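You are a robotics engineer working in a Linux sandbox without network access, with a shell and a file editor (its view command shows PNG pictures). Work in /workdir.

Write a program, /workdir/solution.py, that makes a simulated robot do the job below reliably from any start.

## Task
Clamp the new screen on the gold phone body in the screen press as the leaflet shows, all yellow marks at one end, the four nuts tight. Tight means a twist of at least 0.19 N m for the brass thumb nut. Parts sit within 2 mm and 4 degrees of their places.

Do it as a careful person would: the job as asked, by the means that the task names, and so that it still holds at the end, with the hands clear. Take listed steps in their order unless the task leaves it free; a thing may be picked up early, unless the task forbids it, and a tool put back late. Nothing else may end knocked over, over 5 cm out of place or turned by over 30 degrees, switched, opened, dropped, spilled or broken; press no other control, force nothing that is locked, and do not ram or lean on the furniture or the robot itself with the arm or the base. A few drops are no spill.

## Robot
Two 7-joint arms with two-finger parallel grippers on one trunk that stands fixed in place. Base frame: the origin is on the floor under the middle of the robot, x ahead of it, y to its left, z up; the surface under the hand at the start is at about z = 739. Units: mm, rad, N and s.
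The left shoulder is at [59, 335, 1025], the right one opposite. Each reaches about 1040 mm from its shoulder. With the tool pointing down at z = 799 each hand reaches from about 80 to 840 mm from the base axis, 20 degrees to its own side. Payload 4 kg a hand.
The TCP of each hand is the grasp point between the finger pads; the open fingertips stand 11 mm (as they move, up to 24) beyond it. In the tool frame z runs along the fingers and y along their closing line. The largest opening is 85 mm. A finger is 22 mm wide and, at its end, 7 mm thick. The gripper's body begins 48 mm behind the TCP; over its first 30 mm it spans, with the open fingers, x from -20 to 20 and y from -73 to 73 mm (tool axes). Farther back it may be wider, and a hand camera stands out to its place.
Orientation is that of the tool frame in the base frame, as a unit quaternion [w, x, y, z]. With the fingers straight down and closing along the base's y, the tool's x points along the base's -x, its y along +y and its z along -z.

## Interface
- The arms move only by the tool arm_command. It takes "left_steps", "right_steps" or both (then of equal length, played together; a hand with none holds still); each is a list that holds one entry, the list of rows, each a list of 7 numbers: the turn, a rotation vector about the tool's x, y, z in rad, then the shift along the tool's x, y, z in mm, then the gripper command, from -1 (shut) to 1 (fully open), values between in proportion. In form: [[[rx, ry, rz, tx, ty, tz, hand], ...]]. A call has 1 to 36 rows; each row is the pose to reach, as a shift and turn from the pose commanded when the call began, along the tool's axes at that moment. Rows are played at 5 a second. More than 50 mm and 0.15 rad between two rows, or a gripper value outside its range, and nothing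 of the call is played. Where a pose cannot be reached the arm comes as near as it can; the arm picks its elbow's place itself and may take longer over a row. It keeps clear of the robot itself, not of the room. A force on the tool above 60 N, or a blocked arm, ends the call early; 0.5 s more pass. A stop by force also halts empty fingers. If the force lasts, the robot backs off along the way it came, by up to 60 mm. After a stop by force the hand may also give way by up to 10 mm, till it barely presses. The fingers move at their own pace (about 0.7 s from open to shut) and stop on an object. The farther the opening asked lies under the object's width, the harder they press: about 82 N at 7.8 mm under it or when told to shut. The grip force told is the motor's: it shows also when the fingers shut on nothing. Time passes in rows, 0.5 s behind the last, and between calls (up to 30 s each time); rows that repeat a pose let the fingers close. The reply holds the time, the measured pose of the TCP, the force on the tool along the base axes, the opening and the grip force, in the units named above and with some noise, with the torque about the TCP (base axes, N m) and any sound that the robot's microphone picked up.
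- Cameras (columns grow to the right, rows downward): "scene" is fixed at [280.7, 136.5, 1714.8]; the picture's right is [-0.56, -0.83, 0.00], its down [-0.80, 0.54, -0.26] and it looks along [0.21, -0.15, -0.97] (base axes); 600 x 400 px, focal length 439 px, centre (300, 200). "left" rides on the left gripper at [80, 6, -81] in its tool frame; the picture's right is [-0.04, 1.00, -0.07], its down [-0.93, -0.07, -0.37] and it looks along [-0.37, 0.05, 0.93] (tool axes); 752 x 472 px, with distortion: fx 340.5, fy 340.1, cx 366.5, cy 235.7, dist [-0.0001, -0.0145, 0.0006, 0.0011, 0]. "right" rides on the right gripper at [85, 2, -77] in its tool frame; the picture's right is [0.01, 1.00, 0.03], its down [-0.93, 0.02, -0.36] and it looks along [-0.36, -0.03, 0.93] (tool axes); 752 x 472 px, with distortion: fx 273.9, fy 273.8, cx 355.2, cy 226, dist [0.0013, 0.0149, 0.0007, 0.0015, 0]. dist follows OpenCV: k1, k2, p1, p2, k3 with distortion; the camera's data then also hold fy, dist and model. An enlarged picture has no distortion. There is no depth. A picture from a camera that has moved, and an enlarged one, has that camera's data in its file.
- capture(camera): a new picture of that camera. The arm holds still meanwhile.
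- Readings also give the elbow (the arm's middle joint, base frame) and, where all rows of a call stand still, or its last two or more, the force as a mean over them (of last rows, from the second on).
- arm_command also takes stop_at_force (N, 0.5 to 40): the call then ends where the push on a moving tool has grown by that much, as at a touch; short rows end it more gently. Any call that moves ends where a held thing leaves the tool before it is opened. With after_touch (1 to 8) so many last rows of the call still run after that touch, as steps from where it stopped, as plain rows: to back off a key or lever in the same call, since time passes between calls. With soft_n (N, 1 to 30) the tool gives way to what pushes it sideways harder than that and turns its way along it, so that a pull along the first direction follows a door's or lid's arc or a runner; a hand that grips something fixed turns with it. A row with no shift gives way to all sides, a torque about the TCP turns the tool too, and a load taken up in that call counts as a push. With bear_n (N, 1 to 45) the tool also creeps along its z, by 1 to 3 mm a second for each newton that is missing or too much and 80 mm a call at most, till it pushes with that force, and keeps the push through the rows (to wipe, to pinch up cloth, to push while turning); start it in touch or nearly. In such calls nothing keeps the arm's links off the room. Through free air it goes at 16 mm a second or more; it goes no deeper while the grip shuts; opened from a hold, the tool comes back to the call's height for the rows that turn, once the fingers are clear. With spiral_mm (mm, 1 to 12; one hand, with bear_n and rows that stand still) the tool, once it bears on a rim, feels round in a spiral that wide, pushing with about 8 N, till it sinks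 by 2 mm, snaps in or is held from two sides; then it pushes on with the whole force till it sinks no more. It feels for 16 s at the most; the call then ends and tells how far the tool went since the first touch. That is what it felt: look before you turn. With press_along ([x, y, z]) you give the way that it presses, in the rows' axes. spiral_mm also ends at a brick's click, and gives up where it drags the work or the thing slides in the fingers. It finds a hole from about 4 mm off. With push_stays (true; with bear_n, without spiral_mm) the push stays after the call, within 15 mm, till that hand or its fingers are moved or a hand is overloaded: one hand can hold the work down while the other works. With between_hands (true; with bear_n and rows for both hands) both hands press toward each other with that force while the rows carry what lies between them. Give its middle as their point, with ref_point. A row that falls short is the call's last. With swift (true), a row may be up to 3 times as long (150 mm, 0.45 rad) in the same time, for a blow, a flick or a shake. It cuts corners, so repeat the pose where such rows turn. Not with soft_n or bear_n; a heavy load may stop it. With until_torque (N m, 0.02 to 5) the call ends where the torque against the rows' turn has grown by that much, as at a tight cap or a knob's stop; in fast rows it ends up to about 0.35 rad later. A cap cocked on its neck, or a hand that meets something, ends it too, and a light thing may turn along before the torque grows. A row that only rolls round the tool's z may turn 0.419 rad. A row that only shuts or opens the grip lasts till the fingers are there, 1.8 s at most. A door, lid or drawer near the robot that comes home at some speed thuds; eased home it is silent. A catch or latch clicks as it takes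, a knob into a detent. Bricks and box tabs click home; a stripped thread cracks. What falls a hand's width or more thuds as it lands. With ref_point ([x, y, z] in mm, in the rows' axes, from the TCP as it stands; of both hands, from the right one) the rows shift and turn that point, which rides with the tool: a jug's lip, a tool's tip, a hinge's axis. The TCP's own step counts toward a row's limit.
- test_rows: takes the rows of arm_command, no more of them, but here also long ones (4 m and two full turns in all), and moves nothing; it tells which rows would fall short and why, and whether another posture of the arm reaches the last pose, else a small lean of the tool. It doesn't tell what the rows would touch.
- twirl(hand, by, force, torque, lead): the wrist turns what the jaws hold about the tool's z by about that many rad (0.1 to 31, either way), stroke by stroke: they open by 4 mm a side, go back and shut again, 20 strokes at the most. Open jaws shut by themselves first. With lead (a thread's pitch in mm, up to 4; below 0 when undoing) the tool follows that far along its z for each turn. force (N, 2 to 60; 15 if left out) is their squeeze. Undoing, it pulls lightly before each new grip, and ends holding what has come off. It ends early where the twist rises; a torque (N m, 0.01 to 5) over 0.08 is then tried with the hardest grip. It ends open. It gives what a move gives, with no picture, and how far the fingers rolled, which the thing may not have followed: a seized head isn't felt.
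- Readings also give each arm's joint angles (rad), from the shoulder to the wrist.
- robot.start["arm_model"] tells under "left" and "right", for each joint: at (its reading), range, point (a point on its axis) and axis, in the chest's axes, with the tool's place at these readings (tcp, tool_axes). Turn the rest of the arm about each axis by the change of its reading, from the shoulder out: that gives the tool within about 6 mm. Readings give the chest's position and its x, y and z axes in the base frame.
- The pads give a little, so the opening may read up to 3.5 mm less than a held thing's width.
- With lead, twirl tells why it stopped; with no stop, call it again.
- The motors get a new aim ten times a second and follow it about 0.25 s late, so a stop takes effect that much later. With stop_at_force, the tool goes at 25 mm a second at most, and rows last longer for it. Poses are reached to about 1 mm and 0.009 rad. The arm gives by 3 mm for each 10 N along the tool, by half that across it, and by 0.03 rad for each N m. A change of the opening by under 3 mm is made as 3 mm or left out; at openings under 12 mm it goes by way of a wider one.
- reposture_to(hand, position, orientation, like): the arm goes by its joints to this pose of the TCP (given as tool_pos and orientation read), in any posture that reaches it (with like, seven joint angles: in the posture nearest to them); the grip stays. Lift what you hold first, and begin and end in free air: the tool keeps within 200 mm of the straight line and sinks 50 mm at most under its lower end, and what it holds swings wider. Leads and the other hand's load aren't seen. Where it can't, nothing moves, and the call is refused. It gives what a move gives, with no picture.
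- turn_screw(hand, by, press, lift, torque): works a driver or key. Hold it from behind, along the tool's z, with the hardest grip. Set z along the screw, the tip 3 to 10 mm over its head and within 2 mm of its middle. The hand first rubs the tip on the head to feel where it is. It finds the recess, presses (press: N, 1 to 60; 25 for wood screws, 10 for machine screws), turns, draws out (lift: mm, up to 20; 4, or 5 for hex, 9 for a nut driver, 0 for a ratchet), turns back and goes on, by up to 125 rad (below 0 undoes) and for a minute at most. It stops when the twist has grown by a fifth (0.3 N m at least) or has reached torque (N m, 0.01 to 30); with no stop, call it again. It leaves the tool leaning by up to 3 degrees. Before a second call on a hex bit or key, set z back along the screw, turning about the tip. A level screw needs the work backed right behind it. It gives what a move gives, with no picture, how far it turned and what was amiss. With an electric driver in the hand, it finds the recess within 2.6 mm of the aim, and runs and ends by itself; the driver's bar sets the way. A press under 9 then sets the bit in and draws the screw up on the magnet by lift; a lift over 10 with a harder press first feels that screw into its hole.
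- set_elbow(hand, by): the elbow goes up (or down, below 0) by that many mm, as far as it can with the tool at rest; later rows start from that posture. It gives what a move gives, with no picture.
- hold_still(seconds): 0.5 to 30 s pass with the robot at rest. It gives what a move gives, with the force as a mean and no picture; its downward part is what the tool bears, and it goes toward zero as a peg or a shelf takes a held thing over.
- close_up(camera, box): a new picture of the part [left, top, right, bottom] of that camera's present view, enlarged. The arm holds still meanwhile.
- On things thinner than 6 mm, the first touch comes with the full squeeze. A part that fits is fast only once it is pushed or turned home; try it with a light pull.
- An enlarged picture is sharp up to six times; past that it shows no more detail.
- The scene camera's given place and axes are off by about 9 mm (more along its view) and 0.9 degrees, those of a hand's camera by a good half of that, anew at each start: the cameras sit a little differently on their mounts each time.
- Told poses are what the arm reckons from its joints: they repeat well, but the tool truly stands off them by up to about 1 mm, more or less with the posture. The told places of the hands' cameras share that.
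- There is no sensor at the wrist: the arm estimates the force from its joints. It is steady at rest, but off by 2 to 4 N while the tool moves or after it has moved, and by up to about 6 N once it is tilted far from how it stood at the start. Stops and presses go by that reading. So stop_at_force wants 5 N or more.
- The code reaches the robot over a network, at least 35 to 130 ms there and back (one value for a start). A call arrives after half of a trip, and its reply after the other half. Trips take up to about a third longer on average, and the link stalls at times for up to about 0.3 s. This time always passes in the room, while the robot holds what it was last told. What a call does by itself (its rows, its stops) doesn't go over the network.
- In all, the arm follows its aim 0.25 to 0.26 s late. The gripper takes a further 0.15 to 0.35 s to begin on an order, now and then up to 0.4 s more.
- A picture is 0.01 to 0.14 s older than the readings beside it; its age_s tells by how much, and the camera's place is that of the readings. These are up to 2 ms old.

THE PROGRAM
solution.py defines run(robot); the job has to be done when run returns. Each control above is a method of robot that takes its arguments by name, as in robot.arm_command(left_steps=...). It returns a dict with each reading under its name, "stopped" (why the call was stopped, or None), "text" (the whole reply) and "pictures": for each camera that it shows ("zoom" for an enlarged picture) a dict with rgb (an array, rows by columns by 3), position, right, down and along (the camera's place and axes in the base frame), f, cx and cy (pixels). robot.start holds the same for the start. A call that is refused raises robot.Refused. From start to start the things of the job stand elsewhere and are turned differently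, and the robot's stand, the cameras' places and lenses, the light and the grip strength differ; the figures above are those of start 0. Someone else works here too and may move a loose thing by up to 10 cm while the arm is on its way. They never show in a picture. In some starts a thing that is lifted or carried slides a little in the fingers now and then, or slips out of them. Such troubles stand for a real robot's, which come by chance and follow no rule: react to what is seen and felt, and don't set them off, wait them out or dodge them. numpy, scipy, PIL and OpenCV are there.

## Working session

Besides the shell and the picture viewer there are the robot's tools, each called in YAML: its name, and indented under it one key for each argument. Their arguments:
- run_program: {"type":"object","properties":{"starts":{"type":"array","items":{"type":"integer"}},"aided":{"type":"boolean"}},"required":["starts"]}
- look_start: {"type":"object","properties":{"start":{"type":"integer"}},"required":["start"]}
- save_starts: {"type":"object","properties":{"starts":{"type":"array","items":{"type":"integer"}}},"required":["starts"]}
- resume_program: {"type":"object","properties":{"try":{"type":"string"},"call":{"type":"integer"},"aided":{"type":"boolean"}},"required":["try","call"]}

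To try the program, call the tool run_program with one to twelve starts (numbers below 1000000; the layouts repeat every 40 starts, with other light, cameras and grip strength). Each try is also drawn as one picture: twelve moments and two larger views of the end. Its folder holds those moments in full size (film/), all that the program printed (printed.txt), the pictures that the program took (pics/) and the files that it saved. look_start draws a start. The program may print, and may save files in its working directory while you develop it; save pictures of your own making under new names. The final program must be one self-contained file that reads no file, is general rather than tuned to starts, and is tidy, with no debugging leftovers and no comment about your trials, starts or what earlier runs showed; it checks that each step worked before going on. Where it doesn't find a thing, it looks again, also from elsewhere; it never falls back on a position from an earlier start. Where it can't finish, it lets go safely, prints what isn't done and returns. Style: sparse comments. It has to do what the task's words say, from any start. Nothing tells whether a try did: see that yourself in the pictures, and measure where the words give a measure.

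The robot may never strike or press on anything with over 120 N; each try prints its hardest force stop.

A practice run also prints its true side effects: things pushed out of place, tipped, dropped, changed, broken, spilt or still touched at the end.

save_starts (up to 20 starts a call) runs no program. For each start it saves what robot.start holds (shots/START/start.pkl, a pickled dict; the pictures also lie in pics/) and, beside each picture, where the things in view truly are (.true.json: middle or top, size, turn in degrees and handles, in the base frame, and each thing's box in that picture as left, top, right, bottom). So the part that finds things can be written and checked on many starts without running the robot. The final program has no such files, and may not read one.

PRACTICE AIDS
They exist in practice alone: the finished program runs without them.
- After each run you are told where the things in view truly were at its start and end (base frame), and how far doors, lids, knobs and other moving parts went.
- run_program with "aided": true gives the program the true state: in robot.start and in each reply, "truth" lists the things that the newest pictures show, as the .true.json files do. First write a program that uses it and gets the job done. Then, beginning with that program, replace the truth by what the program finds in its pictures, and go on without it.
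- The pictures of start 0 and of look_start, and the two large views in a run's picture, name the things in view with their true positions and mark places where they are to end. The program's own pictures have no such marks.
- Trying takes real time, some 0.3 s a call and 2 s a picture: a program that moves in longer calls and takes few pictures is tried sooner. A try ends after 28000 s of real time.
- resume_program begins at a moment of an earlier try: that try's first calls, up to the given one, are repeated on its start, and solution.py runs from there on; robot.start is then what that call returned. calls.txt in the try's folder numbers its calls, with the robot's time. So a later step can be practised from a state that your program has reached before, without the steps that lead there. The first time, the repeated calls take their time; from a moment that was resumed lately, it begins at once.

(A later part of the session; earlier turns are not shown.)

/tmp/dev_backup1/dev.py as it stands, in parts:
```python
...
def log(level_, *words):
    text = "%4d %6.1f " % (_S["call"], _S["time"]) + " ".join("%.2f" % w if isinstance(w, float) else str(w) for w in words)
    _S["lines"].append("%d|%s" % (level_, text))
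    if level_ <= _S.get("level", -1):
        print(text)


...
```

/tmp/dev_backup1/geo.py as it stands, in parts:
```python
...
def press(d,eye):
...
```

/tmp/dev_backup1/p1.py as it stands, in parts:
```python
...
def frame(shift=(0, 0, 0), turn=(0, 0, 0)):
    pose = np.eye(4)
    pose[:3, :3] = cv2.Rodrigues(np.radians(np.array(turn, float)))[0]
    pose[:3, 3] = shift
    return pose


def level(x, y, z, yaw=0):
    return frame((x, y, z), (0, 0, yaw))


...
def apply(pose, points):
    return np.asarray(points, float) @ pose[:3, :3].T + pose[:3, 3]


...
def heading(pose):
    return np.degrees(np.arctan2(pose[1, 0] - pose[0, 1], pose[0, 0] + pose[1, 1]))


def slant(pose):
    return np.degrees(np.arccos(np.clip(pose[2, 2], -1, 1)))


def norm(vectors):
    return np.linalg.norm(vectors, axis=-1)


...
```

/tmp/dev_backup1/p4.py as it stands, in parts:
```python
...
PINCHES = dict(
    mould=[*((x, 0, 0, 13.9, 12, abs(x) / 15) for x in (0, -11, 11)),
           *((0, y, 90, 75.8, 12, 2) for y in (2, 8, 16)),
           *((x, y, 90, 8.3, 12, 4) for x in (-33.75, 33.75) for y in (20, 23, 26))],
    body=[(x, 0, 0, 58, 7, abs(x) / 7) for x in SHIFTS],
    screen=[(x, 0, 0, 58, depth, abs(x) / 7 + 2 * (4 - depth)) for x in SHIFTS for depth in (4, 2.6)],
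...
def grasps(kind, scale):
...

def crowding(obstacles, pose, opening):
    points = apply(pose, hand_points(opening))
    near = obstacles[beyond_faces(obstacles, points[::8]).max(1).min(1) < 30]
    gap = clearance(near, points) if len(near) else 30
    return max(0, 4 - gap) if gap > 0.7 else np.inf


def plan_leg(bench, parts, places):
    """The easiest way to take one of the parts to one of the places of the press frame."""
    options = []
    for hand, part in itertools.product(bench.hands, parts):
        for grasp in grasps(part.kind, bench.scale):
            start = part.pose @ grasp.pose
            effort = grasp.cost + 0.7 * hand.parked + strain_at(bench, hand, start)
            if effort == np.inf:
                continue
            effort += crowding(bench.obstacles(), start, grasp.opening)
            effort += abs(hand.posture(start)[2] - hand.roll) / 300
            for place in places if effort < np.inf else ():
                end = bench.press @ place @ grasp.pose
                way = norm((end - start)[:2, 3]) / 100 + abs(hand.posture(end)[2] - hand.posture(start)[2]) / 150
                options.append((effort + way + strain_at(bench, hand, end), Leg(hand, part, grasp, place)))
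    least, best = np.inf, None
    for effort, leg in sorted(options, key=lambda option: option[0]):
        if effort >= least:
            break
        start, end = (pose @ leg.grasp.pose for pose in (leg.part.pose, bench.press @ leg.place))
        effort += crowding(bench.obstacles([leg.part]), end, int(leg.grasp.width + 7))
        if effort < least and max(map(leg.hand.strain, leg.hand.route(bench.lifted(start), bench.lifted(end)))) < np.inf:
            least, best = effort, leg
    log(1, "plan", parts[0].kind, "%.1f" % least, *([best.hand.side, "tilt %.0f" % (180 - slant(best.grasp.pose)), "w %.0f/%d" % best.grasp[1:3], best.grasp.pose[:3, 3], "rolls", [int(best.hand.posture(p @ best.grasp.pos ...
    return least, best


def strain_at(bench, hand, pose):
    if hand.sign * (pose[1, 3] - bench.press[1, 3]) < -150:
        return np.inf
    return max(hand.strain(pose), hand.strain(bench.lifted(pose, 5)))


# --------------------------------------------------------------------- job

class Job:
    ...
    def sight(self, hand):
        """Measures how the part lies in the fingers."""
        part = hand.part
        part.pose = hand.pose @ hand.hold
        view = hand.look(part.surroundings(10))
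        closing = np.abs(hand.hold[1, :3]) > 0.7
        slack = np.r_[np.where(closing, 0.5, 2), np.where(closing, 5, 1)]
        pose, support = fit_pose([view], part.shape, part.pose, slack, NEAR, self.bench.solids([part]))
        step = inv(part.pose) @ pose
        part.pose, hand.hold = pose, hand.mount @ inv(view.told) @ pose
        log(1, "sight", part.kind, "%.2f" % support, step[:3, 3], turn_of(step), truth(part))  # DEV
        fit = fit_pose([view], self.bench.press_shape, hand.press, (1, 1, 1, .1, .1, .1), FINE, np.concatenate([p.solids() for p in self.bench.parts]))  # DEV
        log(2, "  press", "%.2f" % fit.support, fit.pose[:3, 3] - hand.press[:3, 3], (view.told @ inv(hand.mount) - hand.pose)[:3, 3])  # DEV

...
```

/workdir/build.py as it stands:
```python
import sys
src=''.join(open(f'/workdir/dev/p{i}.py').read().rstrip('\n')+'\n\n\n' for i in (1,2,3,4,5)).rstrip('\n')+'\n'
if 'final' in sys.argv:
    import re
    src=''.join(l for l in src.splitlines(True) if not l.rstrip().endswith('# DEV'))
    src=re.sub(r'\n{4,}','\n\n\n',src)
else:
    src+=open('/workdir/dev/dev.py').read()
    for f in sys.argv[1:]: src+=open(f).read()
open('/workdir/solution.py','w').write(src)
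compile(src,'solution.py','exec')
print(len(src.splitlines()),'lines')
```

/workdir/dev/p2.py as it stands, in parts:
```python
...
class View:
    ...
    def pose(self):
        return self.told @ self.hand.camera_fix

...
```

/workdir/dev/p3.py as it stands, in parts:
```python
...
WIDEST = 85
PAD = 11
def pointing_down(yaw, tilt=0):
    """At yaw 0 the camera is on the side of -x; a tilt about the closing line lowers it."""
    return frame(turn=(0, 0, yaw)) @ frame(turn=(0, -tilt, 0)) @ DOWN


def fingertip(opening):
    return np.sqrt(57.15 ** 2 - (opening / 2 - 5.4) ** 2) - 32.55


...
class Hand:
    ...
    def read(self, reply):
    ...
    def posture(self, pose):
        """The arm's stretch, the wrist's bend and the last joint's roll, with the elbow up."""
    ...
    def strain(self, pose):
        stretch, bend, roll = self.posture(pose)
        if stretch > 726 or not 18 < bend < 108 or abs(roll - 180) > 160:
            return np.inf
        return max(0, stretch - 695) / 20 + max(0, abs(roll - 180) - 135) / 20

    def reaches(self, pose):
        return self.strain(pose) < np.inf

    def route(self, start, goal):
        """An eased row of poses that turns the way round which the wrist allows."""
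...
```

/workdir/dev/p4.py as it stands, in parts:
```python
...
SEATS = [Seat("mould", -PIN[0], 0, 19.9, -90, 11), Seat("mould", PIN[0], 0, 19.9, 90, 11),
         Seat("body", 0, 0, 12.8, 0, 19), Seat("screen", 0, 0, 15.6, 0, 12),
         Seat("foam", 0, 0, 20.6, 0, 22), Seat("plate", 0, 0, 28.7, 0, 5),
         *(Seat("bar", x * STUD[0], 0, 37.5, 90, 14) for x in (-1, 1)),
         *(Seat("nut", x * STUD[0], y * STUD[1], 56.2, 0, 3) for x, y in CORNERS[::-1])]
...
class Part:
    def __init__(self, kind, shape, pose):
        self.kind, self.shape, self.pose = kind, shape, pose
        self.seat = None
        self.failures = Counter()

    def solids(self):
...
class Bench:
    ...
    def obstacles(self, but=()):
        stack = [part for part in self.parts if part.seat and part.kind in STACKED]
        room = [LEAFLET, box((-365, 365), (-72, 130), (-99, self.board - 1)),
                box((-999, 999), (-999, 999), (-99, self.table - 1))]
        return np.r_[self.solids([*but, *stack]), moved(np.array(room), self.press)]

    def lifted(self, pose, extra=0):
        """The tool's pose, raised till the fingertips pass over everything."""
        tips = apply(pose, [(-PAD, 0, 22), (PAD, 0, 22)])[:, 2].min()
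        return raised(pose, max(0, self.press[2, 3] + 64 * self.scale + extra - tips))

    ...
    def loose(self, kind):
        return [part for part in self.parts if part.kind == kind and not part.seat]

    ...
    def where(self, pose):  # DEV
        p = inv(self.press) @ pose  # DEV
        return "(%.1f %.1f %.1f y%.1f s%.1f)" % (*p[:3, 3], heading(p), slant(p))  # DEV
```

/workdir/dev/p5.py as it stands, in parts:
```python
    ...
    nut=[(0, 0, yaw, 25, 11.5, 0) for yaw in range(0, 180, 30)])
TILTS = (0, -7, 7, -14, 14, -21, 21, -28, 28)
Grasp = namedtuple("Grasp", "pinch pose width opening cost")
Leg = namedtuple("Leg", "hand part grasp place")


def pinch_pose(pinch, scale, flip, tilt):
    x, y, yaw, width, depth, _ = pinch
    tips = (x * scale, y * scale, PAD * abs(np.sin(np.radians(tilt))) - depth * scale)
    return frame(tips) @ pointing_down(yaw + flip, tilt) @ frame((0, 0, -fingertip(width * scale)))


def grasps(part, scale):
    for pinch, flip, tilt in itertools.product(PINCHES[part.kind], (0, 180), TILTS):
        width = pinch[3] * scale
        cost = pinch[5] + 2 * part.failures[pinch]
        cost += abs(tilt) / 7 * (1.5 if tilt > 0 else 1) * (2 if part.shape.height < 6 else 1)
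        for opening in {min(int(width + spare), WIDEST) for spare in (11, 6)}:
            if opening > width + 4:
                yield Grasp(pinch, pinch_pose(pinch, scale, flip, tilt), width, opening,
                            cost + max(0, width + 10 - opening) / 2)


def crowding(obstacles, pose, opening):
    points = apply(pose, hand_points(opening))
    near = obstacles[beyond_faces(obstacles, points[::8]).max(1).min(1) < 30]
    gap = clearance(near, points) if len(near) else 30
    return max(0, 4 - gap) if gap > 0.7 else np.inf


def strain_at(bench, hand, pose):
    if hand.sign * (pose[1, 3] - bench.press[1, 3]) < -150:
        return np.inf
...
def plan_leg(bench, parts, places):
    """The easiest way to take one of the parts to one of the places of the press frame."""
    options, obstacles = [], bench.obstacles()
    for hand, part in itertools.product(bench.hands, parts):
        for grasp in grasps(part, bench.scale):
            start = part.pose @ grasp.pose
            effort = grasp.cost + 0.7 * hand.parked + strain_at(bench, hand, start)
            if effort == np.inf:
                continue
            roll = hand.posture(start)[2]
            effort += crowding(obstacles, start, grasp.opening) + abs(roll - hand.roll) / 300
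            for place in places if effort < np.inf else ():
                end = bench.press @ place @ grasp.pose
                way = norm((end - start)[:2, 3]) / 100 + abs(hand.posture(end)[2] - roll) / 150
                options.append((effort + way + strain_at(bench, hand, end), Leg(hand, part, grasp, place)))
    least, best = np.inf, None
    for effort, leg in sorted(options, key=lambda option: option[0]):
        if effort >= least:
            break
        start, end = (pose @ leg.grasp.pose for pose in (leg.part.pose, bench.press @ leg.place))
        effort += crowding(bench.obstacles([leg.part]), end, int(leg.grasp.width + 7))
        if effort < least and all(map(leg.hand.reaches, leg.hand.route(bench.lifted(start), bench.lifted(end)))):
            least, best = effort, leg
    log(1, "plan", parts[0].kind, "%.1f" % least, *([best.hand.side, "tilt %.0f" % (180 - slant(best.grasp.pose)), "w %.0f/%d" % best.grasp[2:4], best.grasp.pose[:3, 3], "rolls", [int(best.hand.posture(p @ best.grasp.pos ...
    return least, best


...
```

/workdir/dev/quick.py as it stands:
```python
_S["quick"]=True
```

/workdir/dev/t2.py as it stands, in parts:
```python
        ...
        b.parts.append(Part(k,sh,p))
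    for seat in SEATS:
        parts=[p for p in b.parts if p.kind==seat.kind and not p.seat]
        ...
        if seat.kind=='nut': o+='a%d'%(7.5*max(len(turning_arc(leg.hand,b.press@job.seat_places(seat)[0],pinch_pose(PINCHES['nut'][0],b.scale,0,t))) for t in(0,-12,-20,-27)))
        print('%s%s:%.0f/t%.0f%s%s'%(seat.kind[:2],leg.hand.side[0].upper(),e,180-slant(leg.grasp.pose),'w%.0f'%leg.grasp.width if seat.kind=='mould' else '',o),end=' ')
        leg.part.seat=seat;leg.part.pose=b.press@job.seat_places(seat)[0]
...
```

```bash
cd /workdir && python - <<'E'
s=open('/workdir/dev/p4.py').read()
s=s.replace("        self.failures = Counter()\n","        self.failures, self.detours = Counter(), 0\n")
open('/workdir/dev/p4.py','w').write(s)
E
python build.py; cat > /tmp/d17.py <<'E'
import sys
src=open('/workdir/dev/t2.py').read()
src=src[:src.index("    for seat in SEATS:")]
exec(src)
print()
p=b.loose('screen')[0];print(b.where(p.pose),p.pose[:3,3],heading(b.press))
for h in b.hands:
    for g in grasps(p,b.scale):
        st=p.pose@g.pose
        a=h.posture(st)
        if a[0]<740 and g.pinch[4]==4 and g.opening>g.width+9: print(h.side,g.pinch[0],round(180-slant(g.pose)),np.round(a),np.round(h.posture(b.lifted(st,5))),crowding(b.obstacles(),st,g.opening))
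E
python /tmp/d17.py 17; python - <<'E'
from PIL import Image
a=[Image.open(f'/workdir/shots/17/pics/000_{c}.png').convert('RGB') for c in('left','scene')]
m=Image.new('RGB',(1352,472));m.paste(a[0],(0,0));m.paste(a[1],(752,0));m.save('/tmp/m.png')
E
```

```text
1392 lines
17 [690. -21. 760.] sc 0.95 [ 17. -10. -24.] 1.5s | 5 4 5 4 
(-181.7 64.4 -2.0 y2.0 s0.0) [773.   153.   758.32] -96.00000000000001
left 0 0 [740.  95. 280.] [749. 100. 280.] 0
left 0 7 [733.  89. 277.] [743.  99. 278.] 0
left 0 14 [729.  85. 273.] [738.  98. 276.] 0
left 0 21 [727.  83. 269.] [734.  95. 273.] 0
left 0 28 [726.  83. 264.] [732.  92. 269.] 0
left 0 0 [740.  95. 100.] [749. 100. 100.] 0
left 0 7 [733.  89.  97.] [743.  99.  98.] 0
left 0 14 [729.  85.  93.] [738.  98.  96.] 0
left 0 21 [727.  83.  89.] [734.  95.  93.] 0
left 0 28 [726.  83.  84.] [732.  92.  89.] 0
left -7 0 [738.  95. 280.] [748. 100. 280.] 0
left -7 7 [733.  88. 277.] [742.  99. 278.] 0
left -7 14 [729.  84. 272.] [737.  99. 276.] 0
left -7 21 [726.  83. 268.] [734.  95. 273.] 0
left -7 28 [726.  84. 264.] [732.  93. 269.] 0
left -7 0 [738.  95. 100.] [748. 100. 100.] 0
left -7 7 [733.  88.  97.] [742.  99.  98.] 0
left -7 14 [729.  84.  92.] [737.  99.  96.] 0
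left -7 21 [726.  83.  88.] [734.  95.  93.] 0
left -7 28 [726.  84.  84.] [732.  93.  89.] 0
left 7 7 [734.  90. 278.] [744.  99. 279.] 0
left 7 14 [729.  85. 274.] [738.  98. 277.] 0
left 7 21 [727.  83. 269.] [734.  95. 274.] 0
left 7 28 [726.  83. 265.] [732.  92. 270.] 0
left 7 7 [734.  90.  98.] [744.  99.  99.] 0
left 7 14 [729.  85.  94.] [738.  98.  97.] 0
left 7 21 [727.  83.  89.] [734.  95.  94.] 0
left 7 28 [726.  83.  85.] [732.  92.  90.] 0
left -20 0 [736.  95. 279.] [746. 100. 279.] 0
left -20 7 [731.  87. 275.] [741.  99. 277.] 0
left -20 14 [728.  84. 271.] [737.  99. 275.] 0
left -20 21 [726.  84. 267.] [734.  95. 272.] 0
left -20 28 [727.  85. 263.] [733.  94. 268.] 0
left -20 0 [736.  95.  99.] [746. 100.  99.] 0
left -20 7 [731.  87.  95.] [741.  99.  97.] 0
left -20 14 [728.  84.  91.] [737.  99.  95.] 0
left -20 21 [726.  84.  87.] [734.  95.  92.] 0
left -20 28 [727.  85.  83.] [733.  94.  88.] 0
left 20 7 [736.  93. 279.] [745.  99. 280.] 0
left 20 14 [731.  85. 275.] [739.  98. 278.] 0
left 20 21 [727.  83. 270.] [735.  96. 275.] 0
left 20 28 [726.  83. 266.] [732.  91. 270.] 0
left 20 7 [736.  93.  99.] [745.  99. 100.] 0
left 20 14 [731.  85.  95.] [739.  98.  98.] 0
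left 20 21 [727.  83.  90.] [735.  96.  95.] 0
left 20 28 [726.  83.  86.] [732.  91.  90.] 0
left -35 0 [734.  91. 278.] [744. 100. 278.] 0
left -35 7 [730.  86. 274.] [739. 100. 276.] 0
left -35 14 [727.  84. 270.] [736.  99. 274.] 0
left -35 21 [727.  84. 266.] [734.  96. 271.] 0
left -35 28 [728.  86. 263.] [734.  96. 268.] 0
left -35 0 [734.  91.  98.] [744. 100.  98.] 0
left -35 7 [730.  86.  94.] [739. 100.  96.] 0
left -35 14 [727.  84.  90.] [736.  99.  94.] 0
left -35 21 [727.  84.  86.] [734.  96.  91.] 0
left -35 28 [728.  86.  83.] [734.  96.  88.] 0
left 35 7 [738.  93. 280.] [748.  99. 281.] 0
left 35 14 [732.  86. 276.] [741.  98. 279.] 0
left 35 21 [728.  83. 271.] [736.  97. 277.] 0
left 35 28 [726.  82. 267.] [732.  91. 271.] 0
left 35 7 [738.  93. 100.] [748.  99. 101.] 0
left 35 14 [732.  86.  96.] [741.  98.  99.] 0
left 35 21 [728.  83.  91.] [736.  97.  97.] 0
left 35 28 [726.  82.  87.] [732.  91.  91.] 0
```

View /tmp/m.png

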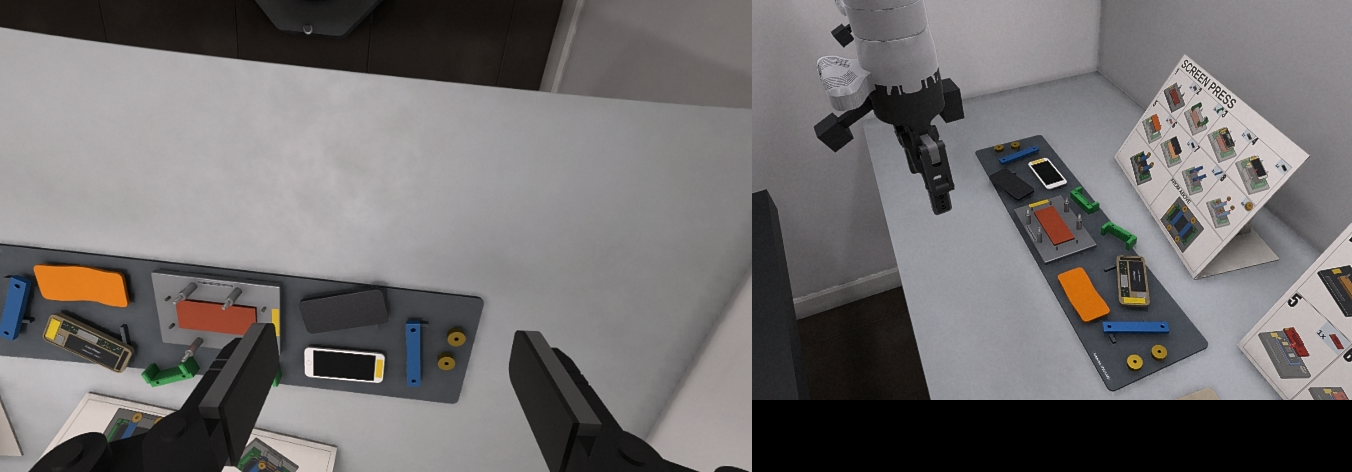

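```bash
cd /workdir && python - <<'E'
s=open('/workdir/dev/p5.py').read()
a=s.index('TILTS = ');b=s.index('def crowding')
s=s[:a]+'''TILTS = (0, -7, 7, -14, 14, -21, 21, -28, 28)
LEANS = (0, -2.5, 2.5, -5, 5, -8, 8)
Grasp = namedtuple("Grasp", "pinch pose width opening")
Leg = namedtuple("Leg", "hand part grasp place")


def pinch_pose(pinch, scale, flip=0, tilt=0, lean=0):
    """The tool in the part's frame; it tilts about the closing line and leans across it."""
    x, y, yaw, width, depth, _ = pinch
    sines = np.abs(np.sin(np.radians((tilt, lean))))
    tips = scale * np.array([x, y, -depth - width / 2 * sines[1]]) + (0, 0, PAD * sines[0])
    return (level(*tips, yaw + flip) @ frame(turn=(lean, 0, 0)) @ pointing_down(0, tilt)
            @ frame((0, 0, -fingertip(width * scale))))


def grasps(part, scale):
    """Pairs of cost and grasp, the cheapest first."""
    def cost(pinch, flip, tilt, lean, spare):
        tilting = abs(tilt) / 7 * (1.5 if tilt > 0 else 1) * (2 if part.shape.height < 6 else 1)
        leaning = abs(lean) * (2 if part.kind in ("mould", "foam", "nut") else 0.8)
        return pinch[5] + 2 * part.failures[pinch] + tilting + leaning + (11 - spare) * 0.4

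    for *way, spare in sorted(itertools.product(PINCHES[part.kind], (0, 180), TILTS, LEANS, (11, 6)),
                              key=lambda way: cost(*way)):
        pinch, width = way[0], way[0][3] * scale
        if width + spare < WIDEST + 2:
            yield cost(*way, spare), Grasp(pinch, pinch_pose(pinch, scale, *way[1:]), width,
                                           min(int(width + spare), WIDEST))


'''+s[b:]
a=s.index('    options, obstacles = [], bench.obstacles()');b=s.index('    log(1, "plan"')
s=s[:a]+'''    least, best = np.inf, None
    for part, hand in itertools.product(parts, bench.hands):
        before, after = bench.obstacles(), bench.obstacles([part])
        for cost, grasp in grasps(part, bench.scale):
            if cost >= least or hand.sign * (part.pose[1, 3] - bench.press[1, 3]) < -150:
                break
            start = part.pose @ grasp.pose
            roll = hand.posture(start)[2]
            cost += 0.7 * hand.parked + strain_at(bench, hand, start) + abs(roll - hand.roll) / 300
            if cost < least:
                cost += crowding(before, start, grasp.opening)
            for place in places if cost < least else ():
                end = bench.press @ place @ grasp.pose
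                effort = (cost + strain_at(bench, hand, end) + norm((end - start)[:2, 3]) / 100
                          + abs(hand.posture(end)[2] - roll) / 150)
                if effort < least:
                    effort += crowding(after, end, int(grasp.width + 7))
                if effort < least and all(map(hand.reaches, hand.route(bench.lifted(start), bench.lifted(end)))):
                    least, best = effort, Leg(hand, part, grasp, place)
'''+s[b:]
s=s.replace('''    if hand.sign * (pose[1, 3] - bench.press[1, 3]) < -150:
        return np.inf
    return max(hand.strain(pose), hand.strain(bench.lifted(pose, 5)))''','''    if hand.sign * (pose[1, 3] - bench.press[1, 3]) < -150 or not hand.reaches(pose):
        return np.inf
    return max(hand.strain(pose), hand.strain(bench.lifted(pose, 5)))''')
s=s.replace("if cost >= least or hand.sign * (part.pose[1, 3] - bench.press[1, 3]) < -150:","if cost >= least:")
s=s.replace('''"tilt %.0f" % (180 - slant(best.grasp.pose)),''','''"tilt %.0f lean %.0f" % tuple(np.degrees(np.arcsin(best.grasp.pose[2, :2]))),''')
s=s.replace("slack = np.r_[np.where(closing, 0.5, 2), np.where(closing, 5, 1)]","slack = np.r_[np.where(closing, 0.5, 2), np.where(closing, 5, 2)]")
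open('/workdir/dev/p5.py','w').write(s)
s=open('/workdir/dev/p4.py').read()
s=s.replace("tips = apply(pose, [(-PAD, 0, 22), (PAD, 0, 22)])[:, 2].min()","tips = pose[2, 3] - np.abs(pose[2, :3]) @ (PAD, 40, 22)")
open('/workdir/dev/p4.py','w').write(s)
s=open('/workdir/dev/t2.py').read()
s=s.replace("%.0f/t%.0f%s%s'","%.0f/t%.0f,%.0f%s%s'").replace("180-slant(leg.grasp.pose),","*np.degrees(np.arcsin(leg.grasp.pose[2,:2]))+.01,")
open('/workdir/dev/t2.py','w').write(s)
E
python build.py && python dev/t2.py 0 1 2 8 13 16 17 18 19 | sed 's#/t0,0##g'
```

```text
1398 lines
0 [560.  27. 758.] sc 1.00 [-5. -1. -2.] 1.3s | 5 4 5 4 moL:3w14 moR:4w14 boR:2 scL:3 foR:2 plL:2 baL:3 baR:3 nuR:3a315 nuR:3a322 nuL:3a322 nuL:3a322 3.0s
1 [682. -78. 750.] sc 1.08 [-23. -16.  20.] 1.1s | 5 4 5 4 moR:10/t21,0w15 moL:30/t28,-8w15R11 boL:8/t14,0 scL:inf/t14,0R10 foR:2 plR:2 baR:4 baL:7/t14,0 nuR:4/t7,0a322 nuR:3a315 nuL:6/t14,0a127 nuL:3a322 8.2s
2 [659. -98. 766.] sc 1.06 [-10.  13.  19.] 1.2s | 5 4 5 4 moR:10/t7,0w80 moR:12/t14,0w80 boL:8/t14,0 scL:inf/t28,0R15 foR:2 plR:2 baR:4 baL:6/t14,0 nuR:3a322 nuR:3a322 nuL:6/t14,0a135 nuL:3a322 8.1s
8 [674. -59. 753.] sc 0.96 [ 11. -10. -21.] 1.2s | 5 4 5 4 moR:7/t14,0w73 moR:8/t14,0w73 boL:4/t7,0 scL:inf/t7,0R8 foR:2 plR:2 baR:4 baL:6/t14,0 nuR:5a322 nuR:4a315 nuL:6/t14,0a142 nuL:4a322 8.0s
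13 [668. -46. 768.] sc 1.03 [-11.  -2.  12.] 1.8s | 5 4 5 4 moR:7/t14,0w14 moL:8/t21,0w14 boR:4 scL:8/t7,0 foR:2 plL:4/t7,0 baL:4/t7,0 baR:3 nuR:4/t7,0a322 nuR:3a322 nuL:5/t14,0a150 nuL:3a315 3.8s
16 [660.  -2. 749.] sc 0.95 [ 12.  -6. -25.] 1.1s | 5 4 5 4 moR:7/t14,0w72 moL:7/t14,0w72 boL:3 scL:2 foR:6 plR:2 baL:3 baR:3 nuR:4/t7,0a315 nuR:3a322 nuL:4/t7,0a322 nuL:3a322 3.1s
17 [690. -21. 760.] sc 0.95 [ 17. -10. -24.] 1.1s | 5 4 5 4 moR:9/t21,0w72 moR:6/t14,0w72 boR:5 scL:8/t0,-5 foR:3 plL:4/t7,0 baL:4/t7,0 baR:4 nuR:5/t7,0a165 nuR:4a322 nuL:6/t14,0a142 nuL:4a322 5.1s
18 [641.  90. 762.] sc 0.98 [-6. -7. -7.] 1.1s | 5 4 5 4 moL:5/t7,0w74 moL:6/t14,0w74 boL:4 scL:3 foR:5/t7,0 plR:5/t14,0 baL:3 baR:5/t7,0 nuL:4a315 nuR:3a315 nuL:3a322 nuR:5a322 3.2s
19 [624. 106. 766.] sc 0.95 [ 17.  -9. -39.] 1.5s | 5 4 5 4 moL:5/t7,0w13 moL:6/t7,0w72 boR:4/t7,0 scL:2 foR:5/t7,0 plL:2 baL:3 baR:4/t7,0 nuL:4a322 nuR:3a322 nuL:3a322 nuR:4a322 3.1s
```

```bash
cd /workdir && python build.py dev/quick.py
```

```text
1399 lines
```

run_program:
  starts: [1,3]
  aided: true

```text
start 1: the program ran to its end; ended at 38 s after 21 calls; force stops 0; side effects: none; picture: runs/013_start1/film.png
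truly, at the start (base frame, mm): green mould end middle [786.0, -31.0, 749.0], turned -4.0 degrees; blue clamp bar middle [713.0, 200.0, 748.0], turned -94.0 degrees; green mould end middle [779.0, -138.0, 749.0], turned -4.0 degrees; blue clamp bar middle [661.0, -356.0, 748.0], turned 91.0 degrees; gold phone body middle [663.0, 106.0, 747.0], turned 79.0 degrees; new white screen middle [752.0, 101.0, 745.0], turned 94.0 degrees; orange foam pad middle [647.0, -256.0, 743.0], turned -94.0 degrees; black pressure plate middle [731.0, -262.0, 748.0], turned -94.0 degrees; brass thumb nut middle [673.0, 247.0, 743.0], turned -76.0 degrees; brass thumb nut middle [744.0, 236.0, 743.0], turned -101.0 degrees; brass thumb nut middle [650.0, -411.0, 743.0], turned 81.0 degrees; brass thumb nut middle [722.0, -402.0, 743.0], turned 61.0 degrees; screen press middle [682.0, -78.0, 766.0], turned -94.0 degrees; grey job board middle [710.0, -80.0, 737.0], turned -94.0 degrees; blue contact plate middle [605.0, -547.0, 747.0], turned -93.0 degrees
truly, at the end (base frame, mm): green mould end middle [786.0, -31.0, 749.0], turned -4.0 degrees; blue clamp bar middle [713.0, 200.0, 748.0], turned -94.0 degrees; green mould end middle [779.0, -138.0, 749.0], turned -4.0 degrees; blue clamp bar middle [661.0, -356.0, 748.0], turned 91.0 degrees; gold phone body middle [663.0, 106.0, 747.0], turned 79.0 degrees; new white screen middle [752.0, 101.0, 745.0], turned 94.0 degrees; orange foam pad middle [647.0, -256.0, 743.0], turned -94.0 degrees; black pressure plate middle [731.0, -262.0, 748.0], turned -94.0 degrees; brass thumb nut middle [673.0, 247.0, 743.0], turned -76.0 degrees; brass thumb nut middle [744.0, 236.0, 743.0], turned -101.0 degrees; brass thumb nut middle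 [650.0, -411.0, 743.0], turned 81.0 degrees; brass thumb nut middle [722.0, -402.0, 743.0], turned 61.0 degrees; blue contact plate middle [605.0, -547.0, 747.0], turned -93.0 degrees; green radio board middle [685.0, -551.0, 746.0], turned -93.0 degrees; test fixture middle [618.0, -684.0, 756.0], turned -93.0 degrees; beige job board middle [643.0, -685.0, 738.0], turned -93.0 degrees
Not done, as the press could not be measured. Still to fit: mould, mould, body, screen, foam, plate, bar, bar, nut, nut, nut, nut
  21   37.9 end: real 34 cpu 2 retries 0

start 3: the program ran to its end; ended at 501 s after 268 calls; force stops 0; side effects: none; picture: runs/013_start3/film.png
truly, at the start (base frame, mm): green mould end middle [660.0, -2.0, 768.0], turned -175.0 degrees; blue clamp bar middle [558.0, 229.0, 768.0], turned -84.0 degrees; green mould end middle [652.0, -100.0, 768.0], turned -6.0 degrees; blue clamp bar middle [565.0, -326.0, 768.0], turned 91.0 degrees; gold phone body middle [612.0, -227.0, 767.0], turned 78.0 degrees; new white screen middle [612.0, 131.0, 765.0], turned -111.0 degrees; orange foam pad middle [524.0, -228.0, 764.0], turned -89.0 degrees; black pressure plate middle [507.0, 133.0, 768.0], turned -127.0 degrees; brass thumb nut middle [529.0, 278.0, 763.0], turned 151.0 degrees; brass thumb nut middle [574.0, 293.0, 763.0], turned -159.0 degrees; brass thumb nut middle [520.0, -370.0, 763.0], turned 110.0 degrees; brass thumb nut middle [605.0, -362.0, 763.0], turned 173.0 degrees; screen press middle [547.0, -49.0, 785.0], turned -89.0 degrees; grey job board middle [576.0, -48.0, 756.0], turned -89.0 degrees
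truly, at the end (base frame, mm): green mould end middle [546.0, 15.0, 782.0], turned 91.0 degrees; blue clamp bar middle [547.0, -16.0, 804.0], turned -90.0 degrees; green mould end middle [547.0, -112.0, 782.0], turned -90.0 degrees; blue clamp bar middle [547.0, -81.0, 804.0], turned 91.0 degrees; gold phone body middle [547.0, -48.0, 779.0], turned -89.0 degrees; new white screen middle [547.0, -49.0, 785.0], turned -89.0 degrees; orange foam pad middle [545.0, -48.0, 789.0], turned -90.0 degrees; black pressure plate middle [546.0, -49.0, 796.0], turned -89.0 degrees; brass thumb nut middle [596.0, -15.0, 819.0], turned 30.0 degrees; brass thumb nut middle [496.0, -16.0, 819.0], turned -157.0 degrees; brass thumb nut middle [497.0, -83.0, 819.0], turned 155.0 degrees; brass thumb nut middle [597.0, -81.0, 819.0], turned 113.0 degrees; blue contact plate middle [537.0, -505.0, 766.0], turned -107.0 degrees; test fixture middle [515.0, -643.0, 776.0], turned -107.0 degrees; green radio board middle [615.0, -530.0, 766.0], turned -107.0 degrees; beige job board middle [540.0, -651.0, 758.0], turned -107.0 degrees
Trying the plate again: it does not sit in its place
 268  501.1 end: real 949 cpu 18 retries 1
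```

```bash
cd /workdir; cat runs/013_start1/log.txt | cut -c1-260
```

```text
1|   0    0.0 press 0.15 0.41 [672.96 -29.41 752.82] -91.84
1|   0    0.0 press 0.52 0.90 [659.14 -94.41 769.72] -93.03
1|   0    0.0 press 0.56 0.83 [658.13 -95.31 770.74] -93.11
2|   1    3.5   move left 9 err [-0.1   0.01  0.28] [ 0.04 -0.11  0.33] F [0.7 0.9 0.3] open 85.2 T -0.12 roll 59/56 
2|   2    6.3   move right 10 err [ 0.07 -0.3   0.19] [0.15 0.08 0.  ] F [-1.2  1.2  0.3] open 85.2 T -0.05 roll 47/35 
1|   3    6.3 calib right (300, 40, -15) 0.31 [-3.05 -0.31 -3.86]
2|   4    8.4   move right 7 err [-0.07 -0.72  0.54] [0.02 0.16 0.07] F [ 0.8 -0.6 -0.3] open 85.2 T 0.12 roll 78/54 
1|   5    8.4 calib right (175, 45, 12) 0.37 [ 3.77 -4.89  3.02]
2|   6   11.8   move right 13 err [ 0.12 -0.35  0.16] [-0.33  0.17 -0.03] F [-0.4  1.   0. ] open 85.2 T 0.15 roll 122/95 
1|   7   11.8 calib right (175, 110, -12) 0.19 [-0.86 -2.75  9.61]
2|   8   16.5   move right 20 err [-0.08 -0.14 -0.09] [ 0.14 -0.07 -0.04] F [ 0.1 -1.  -0.2] open 85.2 T 0.11 roll 253/246 
1|   9   16.5 calib right (185, 240, -5) 0.29 [-0.84  3.13 14.04]
2|  10   19.9   move right 13 err [-0.02 -0.03  0.04] [ 0.04 -0.14 -0.1 ] F [-0.8 -2.1  0. ] open 85.2 T 0.09 roll 319/321 
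1|  11   19.9 calib right (250, 300, -30) 0.23 [-3.3   0.34 -0.75]
2|  12   22.2   move right 8 err [ 0.39 -0.11 -0.36] [0.09 0.1  0.29] F [-1.4 -2.3  0.1] open 85.2 T 0.17 roll 287/288 
1|  13   22.2 calib right (200, 270, -20) 0.28 [-5.54  1.59 -2.23]
2|  14   25.4   move right 12 err [-0.11 -0.34 -0.2 ] [-0.23 -0.18 -0.06] F [ 1.4  0.4 -0.5] open 85.2 T -0.09 roll 238/227 
1|  15   25.4 calib right (220, 200, -25) 0.30 [-6.23  3.58 -4.83]
2|  16   30.1   move right 20 err [0.32 0.28 0.23] [ 0.21  0.14 -0.05] F [-0.5  0.3 -0.5] open 85.2 T -0.06 roll 98/79 
1|  17   30.1 calib right (200, 80, 0) 0.28 [ 0.94 -0.24 10.  ]
2|  18   32.7   move right 9 err [ 0.41 -0.33 -0.25] [-0.05 -0.06  0.11] F [-0.4  1.8 -0.2] open 85.2 T 0.17 roll 46/27 
1|  19   32.7 calib right (180, 45, -30) 0.32 [-0.62  0.88 12.89]
1|  19   32.7 calibrated right [0. 0. 0. 0. 0. 0.] [659.14 -94.41 769.72] [ -0.    -0.   -93.03] scale 1.0000 res 0.00
2|  20   34.4   move right 5 err [-0.15  0.43 -0.02] [-0.04 -0.04  0.08] F [ 0.3  0.3 -0.6] open 85.2 T 0.22 roll 45/27 
2|  21   37.9   move right 14 err [ 0.1  -0.39 -0.92] [-0.08  0.08 -0.08] F [ 0.9  0.7 -0.6] open 85.2 T 0.18 roll 92/66 
-1|  21   37.9 end: real 34 cpu 2 retries 0
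```

```bash
cd /workdir && cat > dev/lg.sh <<'E'
#!/bin/bash
# lg.sh run pattern
grep -hE "$2" /workdir/runs/$1*/log.txt | sed -E 's/^[0-9-]+\| *//; s/ +/ /g; s/\[ /[/g; s/ \]/]/g' | cut -c1-${3:-190}
E
chmod +x dev/lg.sh; dev/lg.sh 013_start3 'calibrated|locate|sight|  press|down|placed|RETRY|bunched|stroke|arc' | sed -E 's/ yaw.*//'
```

```text
13 22.4 calibrated right [-1.78 1.74 -6.17 0.64 -0.12 0.4] [546.57 -48.85 768.27] [0.02 0.14 -89.66] scale 1.0460 res 0.11
30 50.5 calibrated left [-1.93 1.34 1.9 0.06 0.21 -0.66] [546.38 -48.32 769.92] [-0.05 0.17 -88.84] scale 1.0472 res 0.13
36 58.8 locate mould (-43.6 105.8 7.6 y4.7 s0.2) 0.98 c1.00 [0.39 -0.99 0.06] [0.04 -0.59 -0.19] T[0.2 0.3 1.]
42 70.3 sight mould 0.90 c1.00 [0.14 -0.27 0.06] [0.26 -0.29 0.29] T[-0.3 -0.1 2.1]
42 70.3 press 0.91 [0.6 0.52 0.77] [0.03 -0.03 -0.]
44 72.8 sight mould 0.97 c1.00 [0.14 -0.26 0.61] [0.22 -0.26 0.04] T[-0.4 -0.1 1.6]
45 75.7 down mould [0.38 -0.34 -0.35] [0.1 0. 5.8]
48 78.5 locate mould (-72.1 0.7 21.2 y-89.7 s0.2) 0.98 c1.00 [-0.19 0.05 -0.35] [0.12 -0.05 0.28] T[-0.1 -0.2 0.9]
48 78.5 press 0.90 [0.53 0.39 0.81] [0.02 -0.03 -0.01]
48 78.5 placed mould off [-0.31 0.12 -0.39] [0.12 -0.04 0.28]
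52 89.3 locate mould (56.1 113.5 6.0 y172.6 s0.2) 1.00 c1.00 [-0.57 1.43 1.1] [-0.71 -0.1 -0.16] T[0. -1.1 -0.7]
58 100.3 sight mould 0.92 c1.00 [0.46 0.1 0.07] [0.14 0.36 -0.45] T[-0.6 -0.6 -0.8]
58 100.3 press 0.85 [-0.27 0.1 0.01] [-0. -0. -0.02]
60 103.0 sight mould 0.94 c1.00 [0. 0.25 -0.1] [0.09 0.26 -0.03] T[-0. -0.1 -0.4]
61 106.2 down mould [0.46 0.34 0.13] [-1.2 -1.4 1.4]
64 109.0 locate mould (72.7 -0.3 18.9 y89.1 s0.2) 1.00 c1.00 [0.56 0.39 -0.22] [-0.03 0.25 -0.05] T[-0.4 0. -1.5]
64 109.0 press 0.87 [-0.31 0.4 -0.03] [-0. -0. -0.03]
64 109.0 placed mould off [0.27 0.36 -0.18] [-0.03 0.25 -0.04]
66 112.7 locate body (180.1 61.9 1.4 y166.2 s0.2) 0.91 c1.00 [0.41 0.41 0.37] [0.33 0.04 -0.01] T[-0.1 -0.1 0.1]
73 127.8 sight body 0.88 c1.00 [0.46 -0.19 -0.18] [0.17 -0.13 -0.24] T[-0. -0.1 0.1]
73 127.8 press 0.89 [-0.27 0.04 0.13] [-0. 0. -0.03]
75 130.5 sight body 0.88 c1.00 [-0.01 0.01 0.13] [-0.1 0.19 0.09] T[-0.3 -0.1 0.]
76 134.4 down body [1.03 0.42 1.28] [-0.6 -1. 5.5]
79 138.1 locate body (0.3 1.2 12.6 y-0.7 s0.1) 0.95 c1.00 [0.06 1.01 0.68] [0.03 0.04 0.14] T[0.6 -0.6 -0.4]
79 138.1 press 0.96 [-0.28 0.15 -0.07] [0. -0. -0.02]
79 138.1 placed body off [0.07 0.9 0.88] [0.03 0.05 0.14]
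82 144.3 locate screen (-178.6 68.7 -2.2 y-21.3 s0.2) 0.99 c1.00 [0.25 0.15 -0.17] [1.15 -0.95 -0.16] T[-0.5 0.6 1.3]
88 154.6 sight screen 0.97 c1.00 [-0.89 -0.29 1.52] [-1.25 -0.41 0.24] T[-0.2 0.2 1.2]
88 154.6 press 0.97 [-0.14 0.09 0.45] [0. 0.03 -0.03]
90 157.3 sight screen 0.98 c1.00 [-0.09 -0.48 0.14] [-0.27 -0.02 0.03] T[-0.1 -0. 1.3]
91 160.2 down screen [0.6 -0.71 0.89] [0.4 -0.7 6.2]
94 163.8 locate screen (0.4 -0.2 17.5 y0.2 s0.2) 0.99 c0.92 [0.56 -0.26 0.76] [0.07 -0.23 0.25] T[0.3 0.2 1.]
94 163.8 press 0.97 [0.13 -0.03 0.58] [0.01 0. -0.05]
94 163.8 placed screen off [0.31 -0.14 0.64] [0.06 -0.21 0.27]
97 170.1 locate foam (179.2 -25.7 -4.0 y-1.0 s2.2) 0.77 c1.00 [0.29 0.17 1.21] [-0.42 -0.46 -0.17] T[0.4 -0.1 -0.9]
103 186.0 bunched 22.8 [-1. 0.1 7.7] T[-1.6 -2.1 -4.9]
107 191.0 sight foam c0.89 T[1.1 -0.1 -6.]
107 191.0 press 0.83 [-0.3 -0.54 -0.16] [0. -0. -0.07]
109 193.7 sight foam c0.89 T[-0.2 0.2 -6.]
110 197.4 down foam [0.12 0.02 0.] [-0.3 -1.1 0.7]
115 202.8 locate foam (0.6 -0.3 21.1 y-1.3 s1.6) 0.88 c1.00 [0.4 0.12 1.36] [0.68 1.36 -0.36] T[0.2 -0.9 -0.6]
115 202.8 press 0.91 [-0.11 0.21 0.11] [0. -0.01 -0.02]
115 202.8 placed foam off [0.21 -0.64 1.08] [0.68 1.36 -0.4]
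118 208.8 locate plate (-181.1 -36.4 1.6 y141.6 s1.1) 0.86 c1.00 [-0.01 -0.18 -0.13] [-0.85 1.29 0.34] T[-0.8 -1.1 -0.3]
124 219.1 sight plate 0.89 c1.00 [1.6 0.45 -3.13] [1.23 -1.4 0.51] T[-0.3 0. 2.]
124 219.1 press 0.97 [-0.1 -0.07 0.46] [0. 0.02 -0.03]
126 221.3 sight plate 0.88 c1.00 [-0.19 0.16 0.32] [0.41 0.35 0.] T[-0.2 -0.3 1.3]
127 224.0 down plate [0.34 0.38 1.44] [-0.7 -0.7 1.4]
130 226.8 locate plate (-1.9 -0.6 31.9 y179.8 s0.6) 0.93 c1.00 [1.83 0.54 1.37] [-0.08 0.66 -0.13] T[-0.2 1.5 1.6]
130 226.8 press 0.98 [0.34 -0.1 0.52] [0.01 0. -0.02]
130 226.8 placed plate off [2.25 0.51 1.31] [-0.08 0.64 -0.13]
130 226.8 RETRY plate it does not sit in its place
132 228.4 locate plate (-3.1 -0.3 32.0 y179.7 s1.4) 0.97 c1.00 [1.2 -0.35 0.11] [0.1 0.77 -0.18] T[0.1 2.7 1.7]
138 236.5 sight plate 0.90 c1.00 [-2.03 0.03 -0.45] [0.26 -1.25 0.3] T[0.4 0.7 1.5]
138 236.5 press 0.98 [0.11 0.1 0.49] [0. 0.02 -0.03]
140 238.9 sight plate 0.89 c1.00 [-0.27 0.26 0.37] [1.91 -0.08 0.07] T[0.4 -0.2 1.5]
141 241.7 down plate [0.73 -0.9 1.81] [-1.8 -0.2 1.8]
142 243.1 down plate [0.53 -0.7 1.61] [-2.8 0.3 7.5]
145 247.0 locate plate (-0.5 -0.7 31.6 y-179.7 s0.7) 0.96 c1.00 [0.6 0.76 1.02] [-0.21 0.68 0.28] T[-0.2 1.1 1.3]
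145 247.0 press 0.96 [0.33 0.15 0.34] [0.01 0. -0.02]
145 247.0 placed plate off [0.81 0.81 1.18] [-0.2 0.66 0.27]
147 250.9 locate bar (-277.1 16.0 2.6 y94.7 s0.8) 0.76 c1.00 [-0.04 -0.78 -0.82] [1.42 -0.53 -0.21] T[-1.3 -0. 0.7]
153 260.8 sight bar 0.88 c1.00 [1.83 -0.02 2.01] [-0.23 -0.22 0.43] T[-0.1 0.5 2.2]
153 260.8 press 0.96 [0.39 0.45 0.69] [0.01 0.01 -0.03]
155 262.3 sight bar 0.90 c1.00 [-0.12 0.24 0.82] [0.06 -0.13 0.] T[-0.4 -0.2 2.4]
156 265.6 down bar [0.8 -0.57 0.09] [0. 0.8 7.7]
159 269.1 locate bar (-32.6 0.9 39.9 y89.7 s0.3) 0.96 c1.00 [0.44 -0.5 -0.02] [-0.12 -0.28 -0.24] T[-0.3 0.2 1.7]
159 269.1 press 1.00 [0.42 0.13 0.65] [0.01 -0.01 -0.04]
159 269.1 placed bar off [0.76 -0.49 0.03] [-0.1 -0.28 -0.22]
162 276.9 locate bar (278.8 12.3 1.1 y89.1 s1.7) 0.66 c1.00 [0.37 0.06 -0.22] [-0.14 -0.29 -0.] T[-0.7 -0.7 -1.6]
168 287.5 sight bar 0.86 c1.00 [-0.33 -0.23 0.64] [-1.07 -0.19 -0.15] T[-0.5 -0. 0.2]
168 287.5 press 0.89 [0.14 -0.14 0.15] [0.01 -0. 0.01]
170 289.1 sight bar 0.90 c1.00 [-0.06 -0.05 0.67] [-0.41 0.18 -0.06] T[0.1 -0.8 0.3]
171 292.4 down bar [1.15 0.55 0.68] [-1.6 -1.3 5.]
174 295.9 locate bar (33.6 0.4 37.4 y89.1 s0.1) 0.88 c1.00 [0.9 0.58 -0.35] [0.02 0.17 -0.12] T[-0.4 -1. -0.9]
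174 295.9 press 0.98 [-0.15 -0.08 0.06] [-0.01 -0.01 -0.07]
174 295.9 placed bar off [0.87 0.29 -0.25] [0.03 0.15 -0.05]
176 298.9 locate nut (315.0 51.6 0.4 y0.2 s0.1) 0.90 c1.00 [-0.22 0.9 -0.69] [-0.22 -0.02 -0.02] T[-0.7 -0.2 -0.6]
182 310.8 sight nut 0.94 c1.00 [-0.27 -0.1 1.19] [0.35 0.29 0.] T[-0.2 -0.9 -0.1]
182 310.8 press 0.96 [-0.44 -0.14 0.23] [0. 0. -0.06]
184 312.2 sight nut 0.88 c1.00 [-0.38 1.04 0.2] [0.05 0.06 0.01] T[0.3 0.2 -0.8]
185 314.5 down nut [0.23 -0.14 0.06] [-1.7 -1.3 5.5]
188 323.1 arc 322.50 0.13
192 338.9 stroke 315.00 435.00 24.9 [-0.2 -0.2 -2.3] [-0.21 0.15 0.08] T[-0.1 -0.8 0.9]
195 342.4 locate nut (33.9 50.3 56.1 y81.6 s0.6) 0.98 c1.00 [0.49 0.63 -0.38] [0.33 0.51 -0.03] T[0.4 -0.2 -0.5]
195 342.4 press 0.94 [-0.96 0.27 0.06] [-0.01 -0.01 -0.02]
195 342.4 placed nut off [0.07 0.1 3.72] [0.08 0.62 52.42]
197 345.8 locate nut (321.3 -32.6 0.0 y-0.8 s0.2) 0.95 c1.00 [0.16 0.93 0.25] [-0.08 0.26 0.02] T[0.3 -0.2 -0.7]
204 361.2 sight nut 0.97 c1.00 [-0.84 0.72 -1.11] [0.52 0.39 -0.] T[-0.6 -0.6 -1.3]
204 361.2 press 0.93 [0.4 0.4 0.04] [-0. -0. -0.05]
206 362.7 sight nut 0.90 c1.00 [0.61 0.16 0.31] [-0.02 -0.27 0.] T[-0.3 -0.8 -0.1]
207 365.0 down nut [0.01 -0.13 0.13] [-0.2 -1. 1.2]
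210 376.1 arc 322.50 0.13
214 390.5 stroke 277.50 397.50 stopped in row 13 (right hand): the torque grew by the amoun 26.7 [1.3 -0.6 0.5] [0.05 0.11 0.11] T[-0.1 -0.1 0.9]
224 400.6 locate nut (33.5 -50.1 55.9 y179.1 s0.3) 0.96 c1.00 [0.22 -0.15 -0.31] [-0.2 0.06 -0.02] T[0.1 0.1 -0.5]
224 400.6 press 0.00 [-0. 0. 0.] [0. -0. -0.]
224 400.6 placed nut off [0.38 0.38 3.66] [-0.16 -0.24 149.92]
227 406.3 locate nut (-326.8 -10.7 1.5 y0.0 s0.3) 0.87 c0.99 [0.46 0.88 1.99] [0.09 -0.43 0.05] T[0. 0.1 1.5]
233 417.6 sight nut 0.84 c1.00 [-0.51 1.06 0.34] [-0.82 0.33 0.02] T[0.1 -0.4 1.7]
233 417.6 press 0.91 [1.03 0.06 0.38] [-0. 0.02 0.07]
235 419.1 sight nut 0.86 c1.00 [-0.31 0.02 0.63] [0.05 0.13 -0.01] T[-0.3 -0.1 1.8]
236 421.4 down nut [0.13 0.04 0.36] [-2. 0.2 3.7]
239 430.2 arc 315.00 0.17
243 445.2 stroke 292.50 412.50 25.2 [0. -1.8 -3.1] [0.28 -0.26 -0.23] T[0.1 0.2 2.8]
246 448.9 locate nut (-32.7 50.4 57.8 y0.1 s0.3) 0.93 c1.00 [-0.19 0.11 -0.46] [0.23 -0.17 -0.02] T[0.3 0.3 1.3]
246 448.9 press 0.94 [0.69 -0.04 0.32] [0. 0.03 -0.02]
246 448.9 placed nut off [-0.03 0.18 3.51] [0.26 -0.12 30.07]
248 451.9 locate nut (-340.5 33.9 0.9 y-0.1 s0.2) 0.95 c1.00 [1.17 0.35 2.14] [0.18 -0.07 -0.05] T[-0.7 -0.2 0.9]
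254 465.0 sight nut 0.96 c1.00 [-1.08 0.37 -0.37] [0.02 0.42 -0.] T[-0.8 0.2 1.3]
254 465.0 press 0.97 [0.22 0.31 0.25] [0. 0.01 0.02]
256 466.6 sight nut 0.89 c1.00 [0.17 0.02 0.51] [0.29 0.05 -0.] T[-0.7 0.3 2.]
257 469.4 down nut [0.15 -0.1 0.03] [1.6 -1.2 1.5]
260 480.5 arc 315.00 0.16
264 494.2 stroke 292.50 412.50 25.2 [-1.1 -1.4 -2.8] [0.18 -0.4 -0.08] T[-0.1 -0.1 2.9]
267 497.7 locate nut (-33.4 -50.0 57.5 y112.5 s0.1) 0.97 c1.00 [0.04 0.08 -0.59] [0.07 -0.07 -0.01] T[-0.1 -0. 1.3]
267 497.7 press 1.00 [0.18 0.39 0.05] [-0. -0.01 0.02]
267 497.7 placed nut off [0.01 -0.08 3.54] [0.13 0.07 142.49]
```

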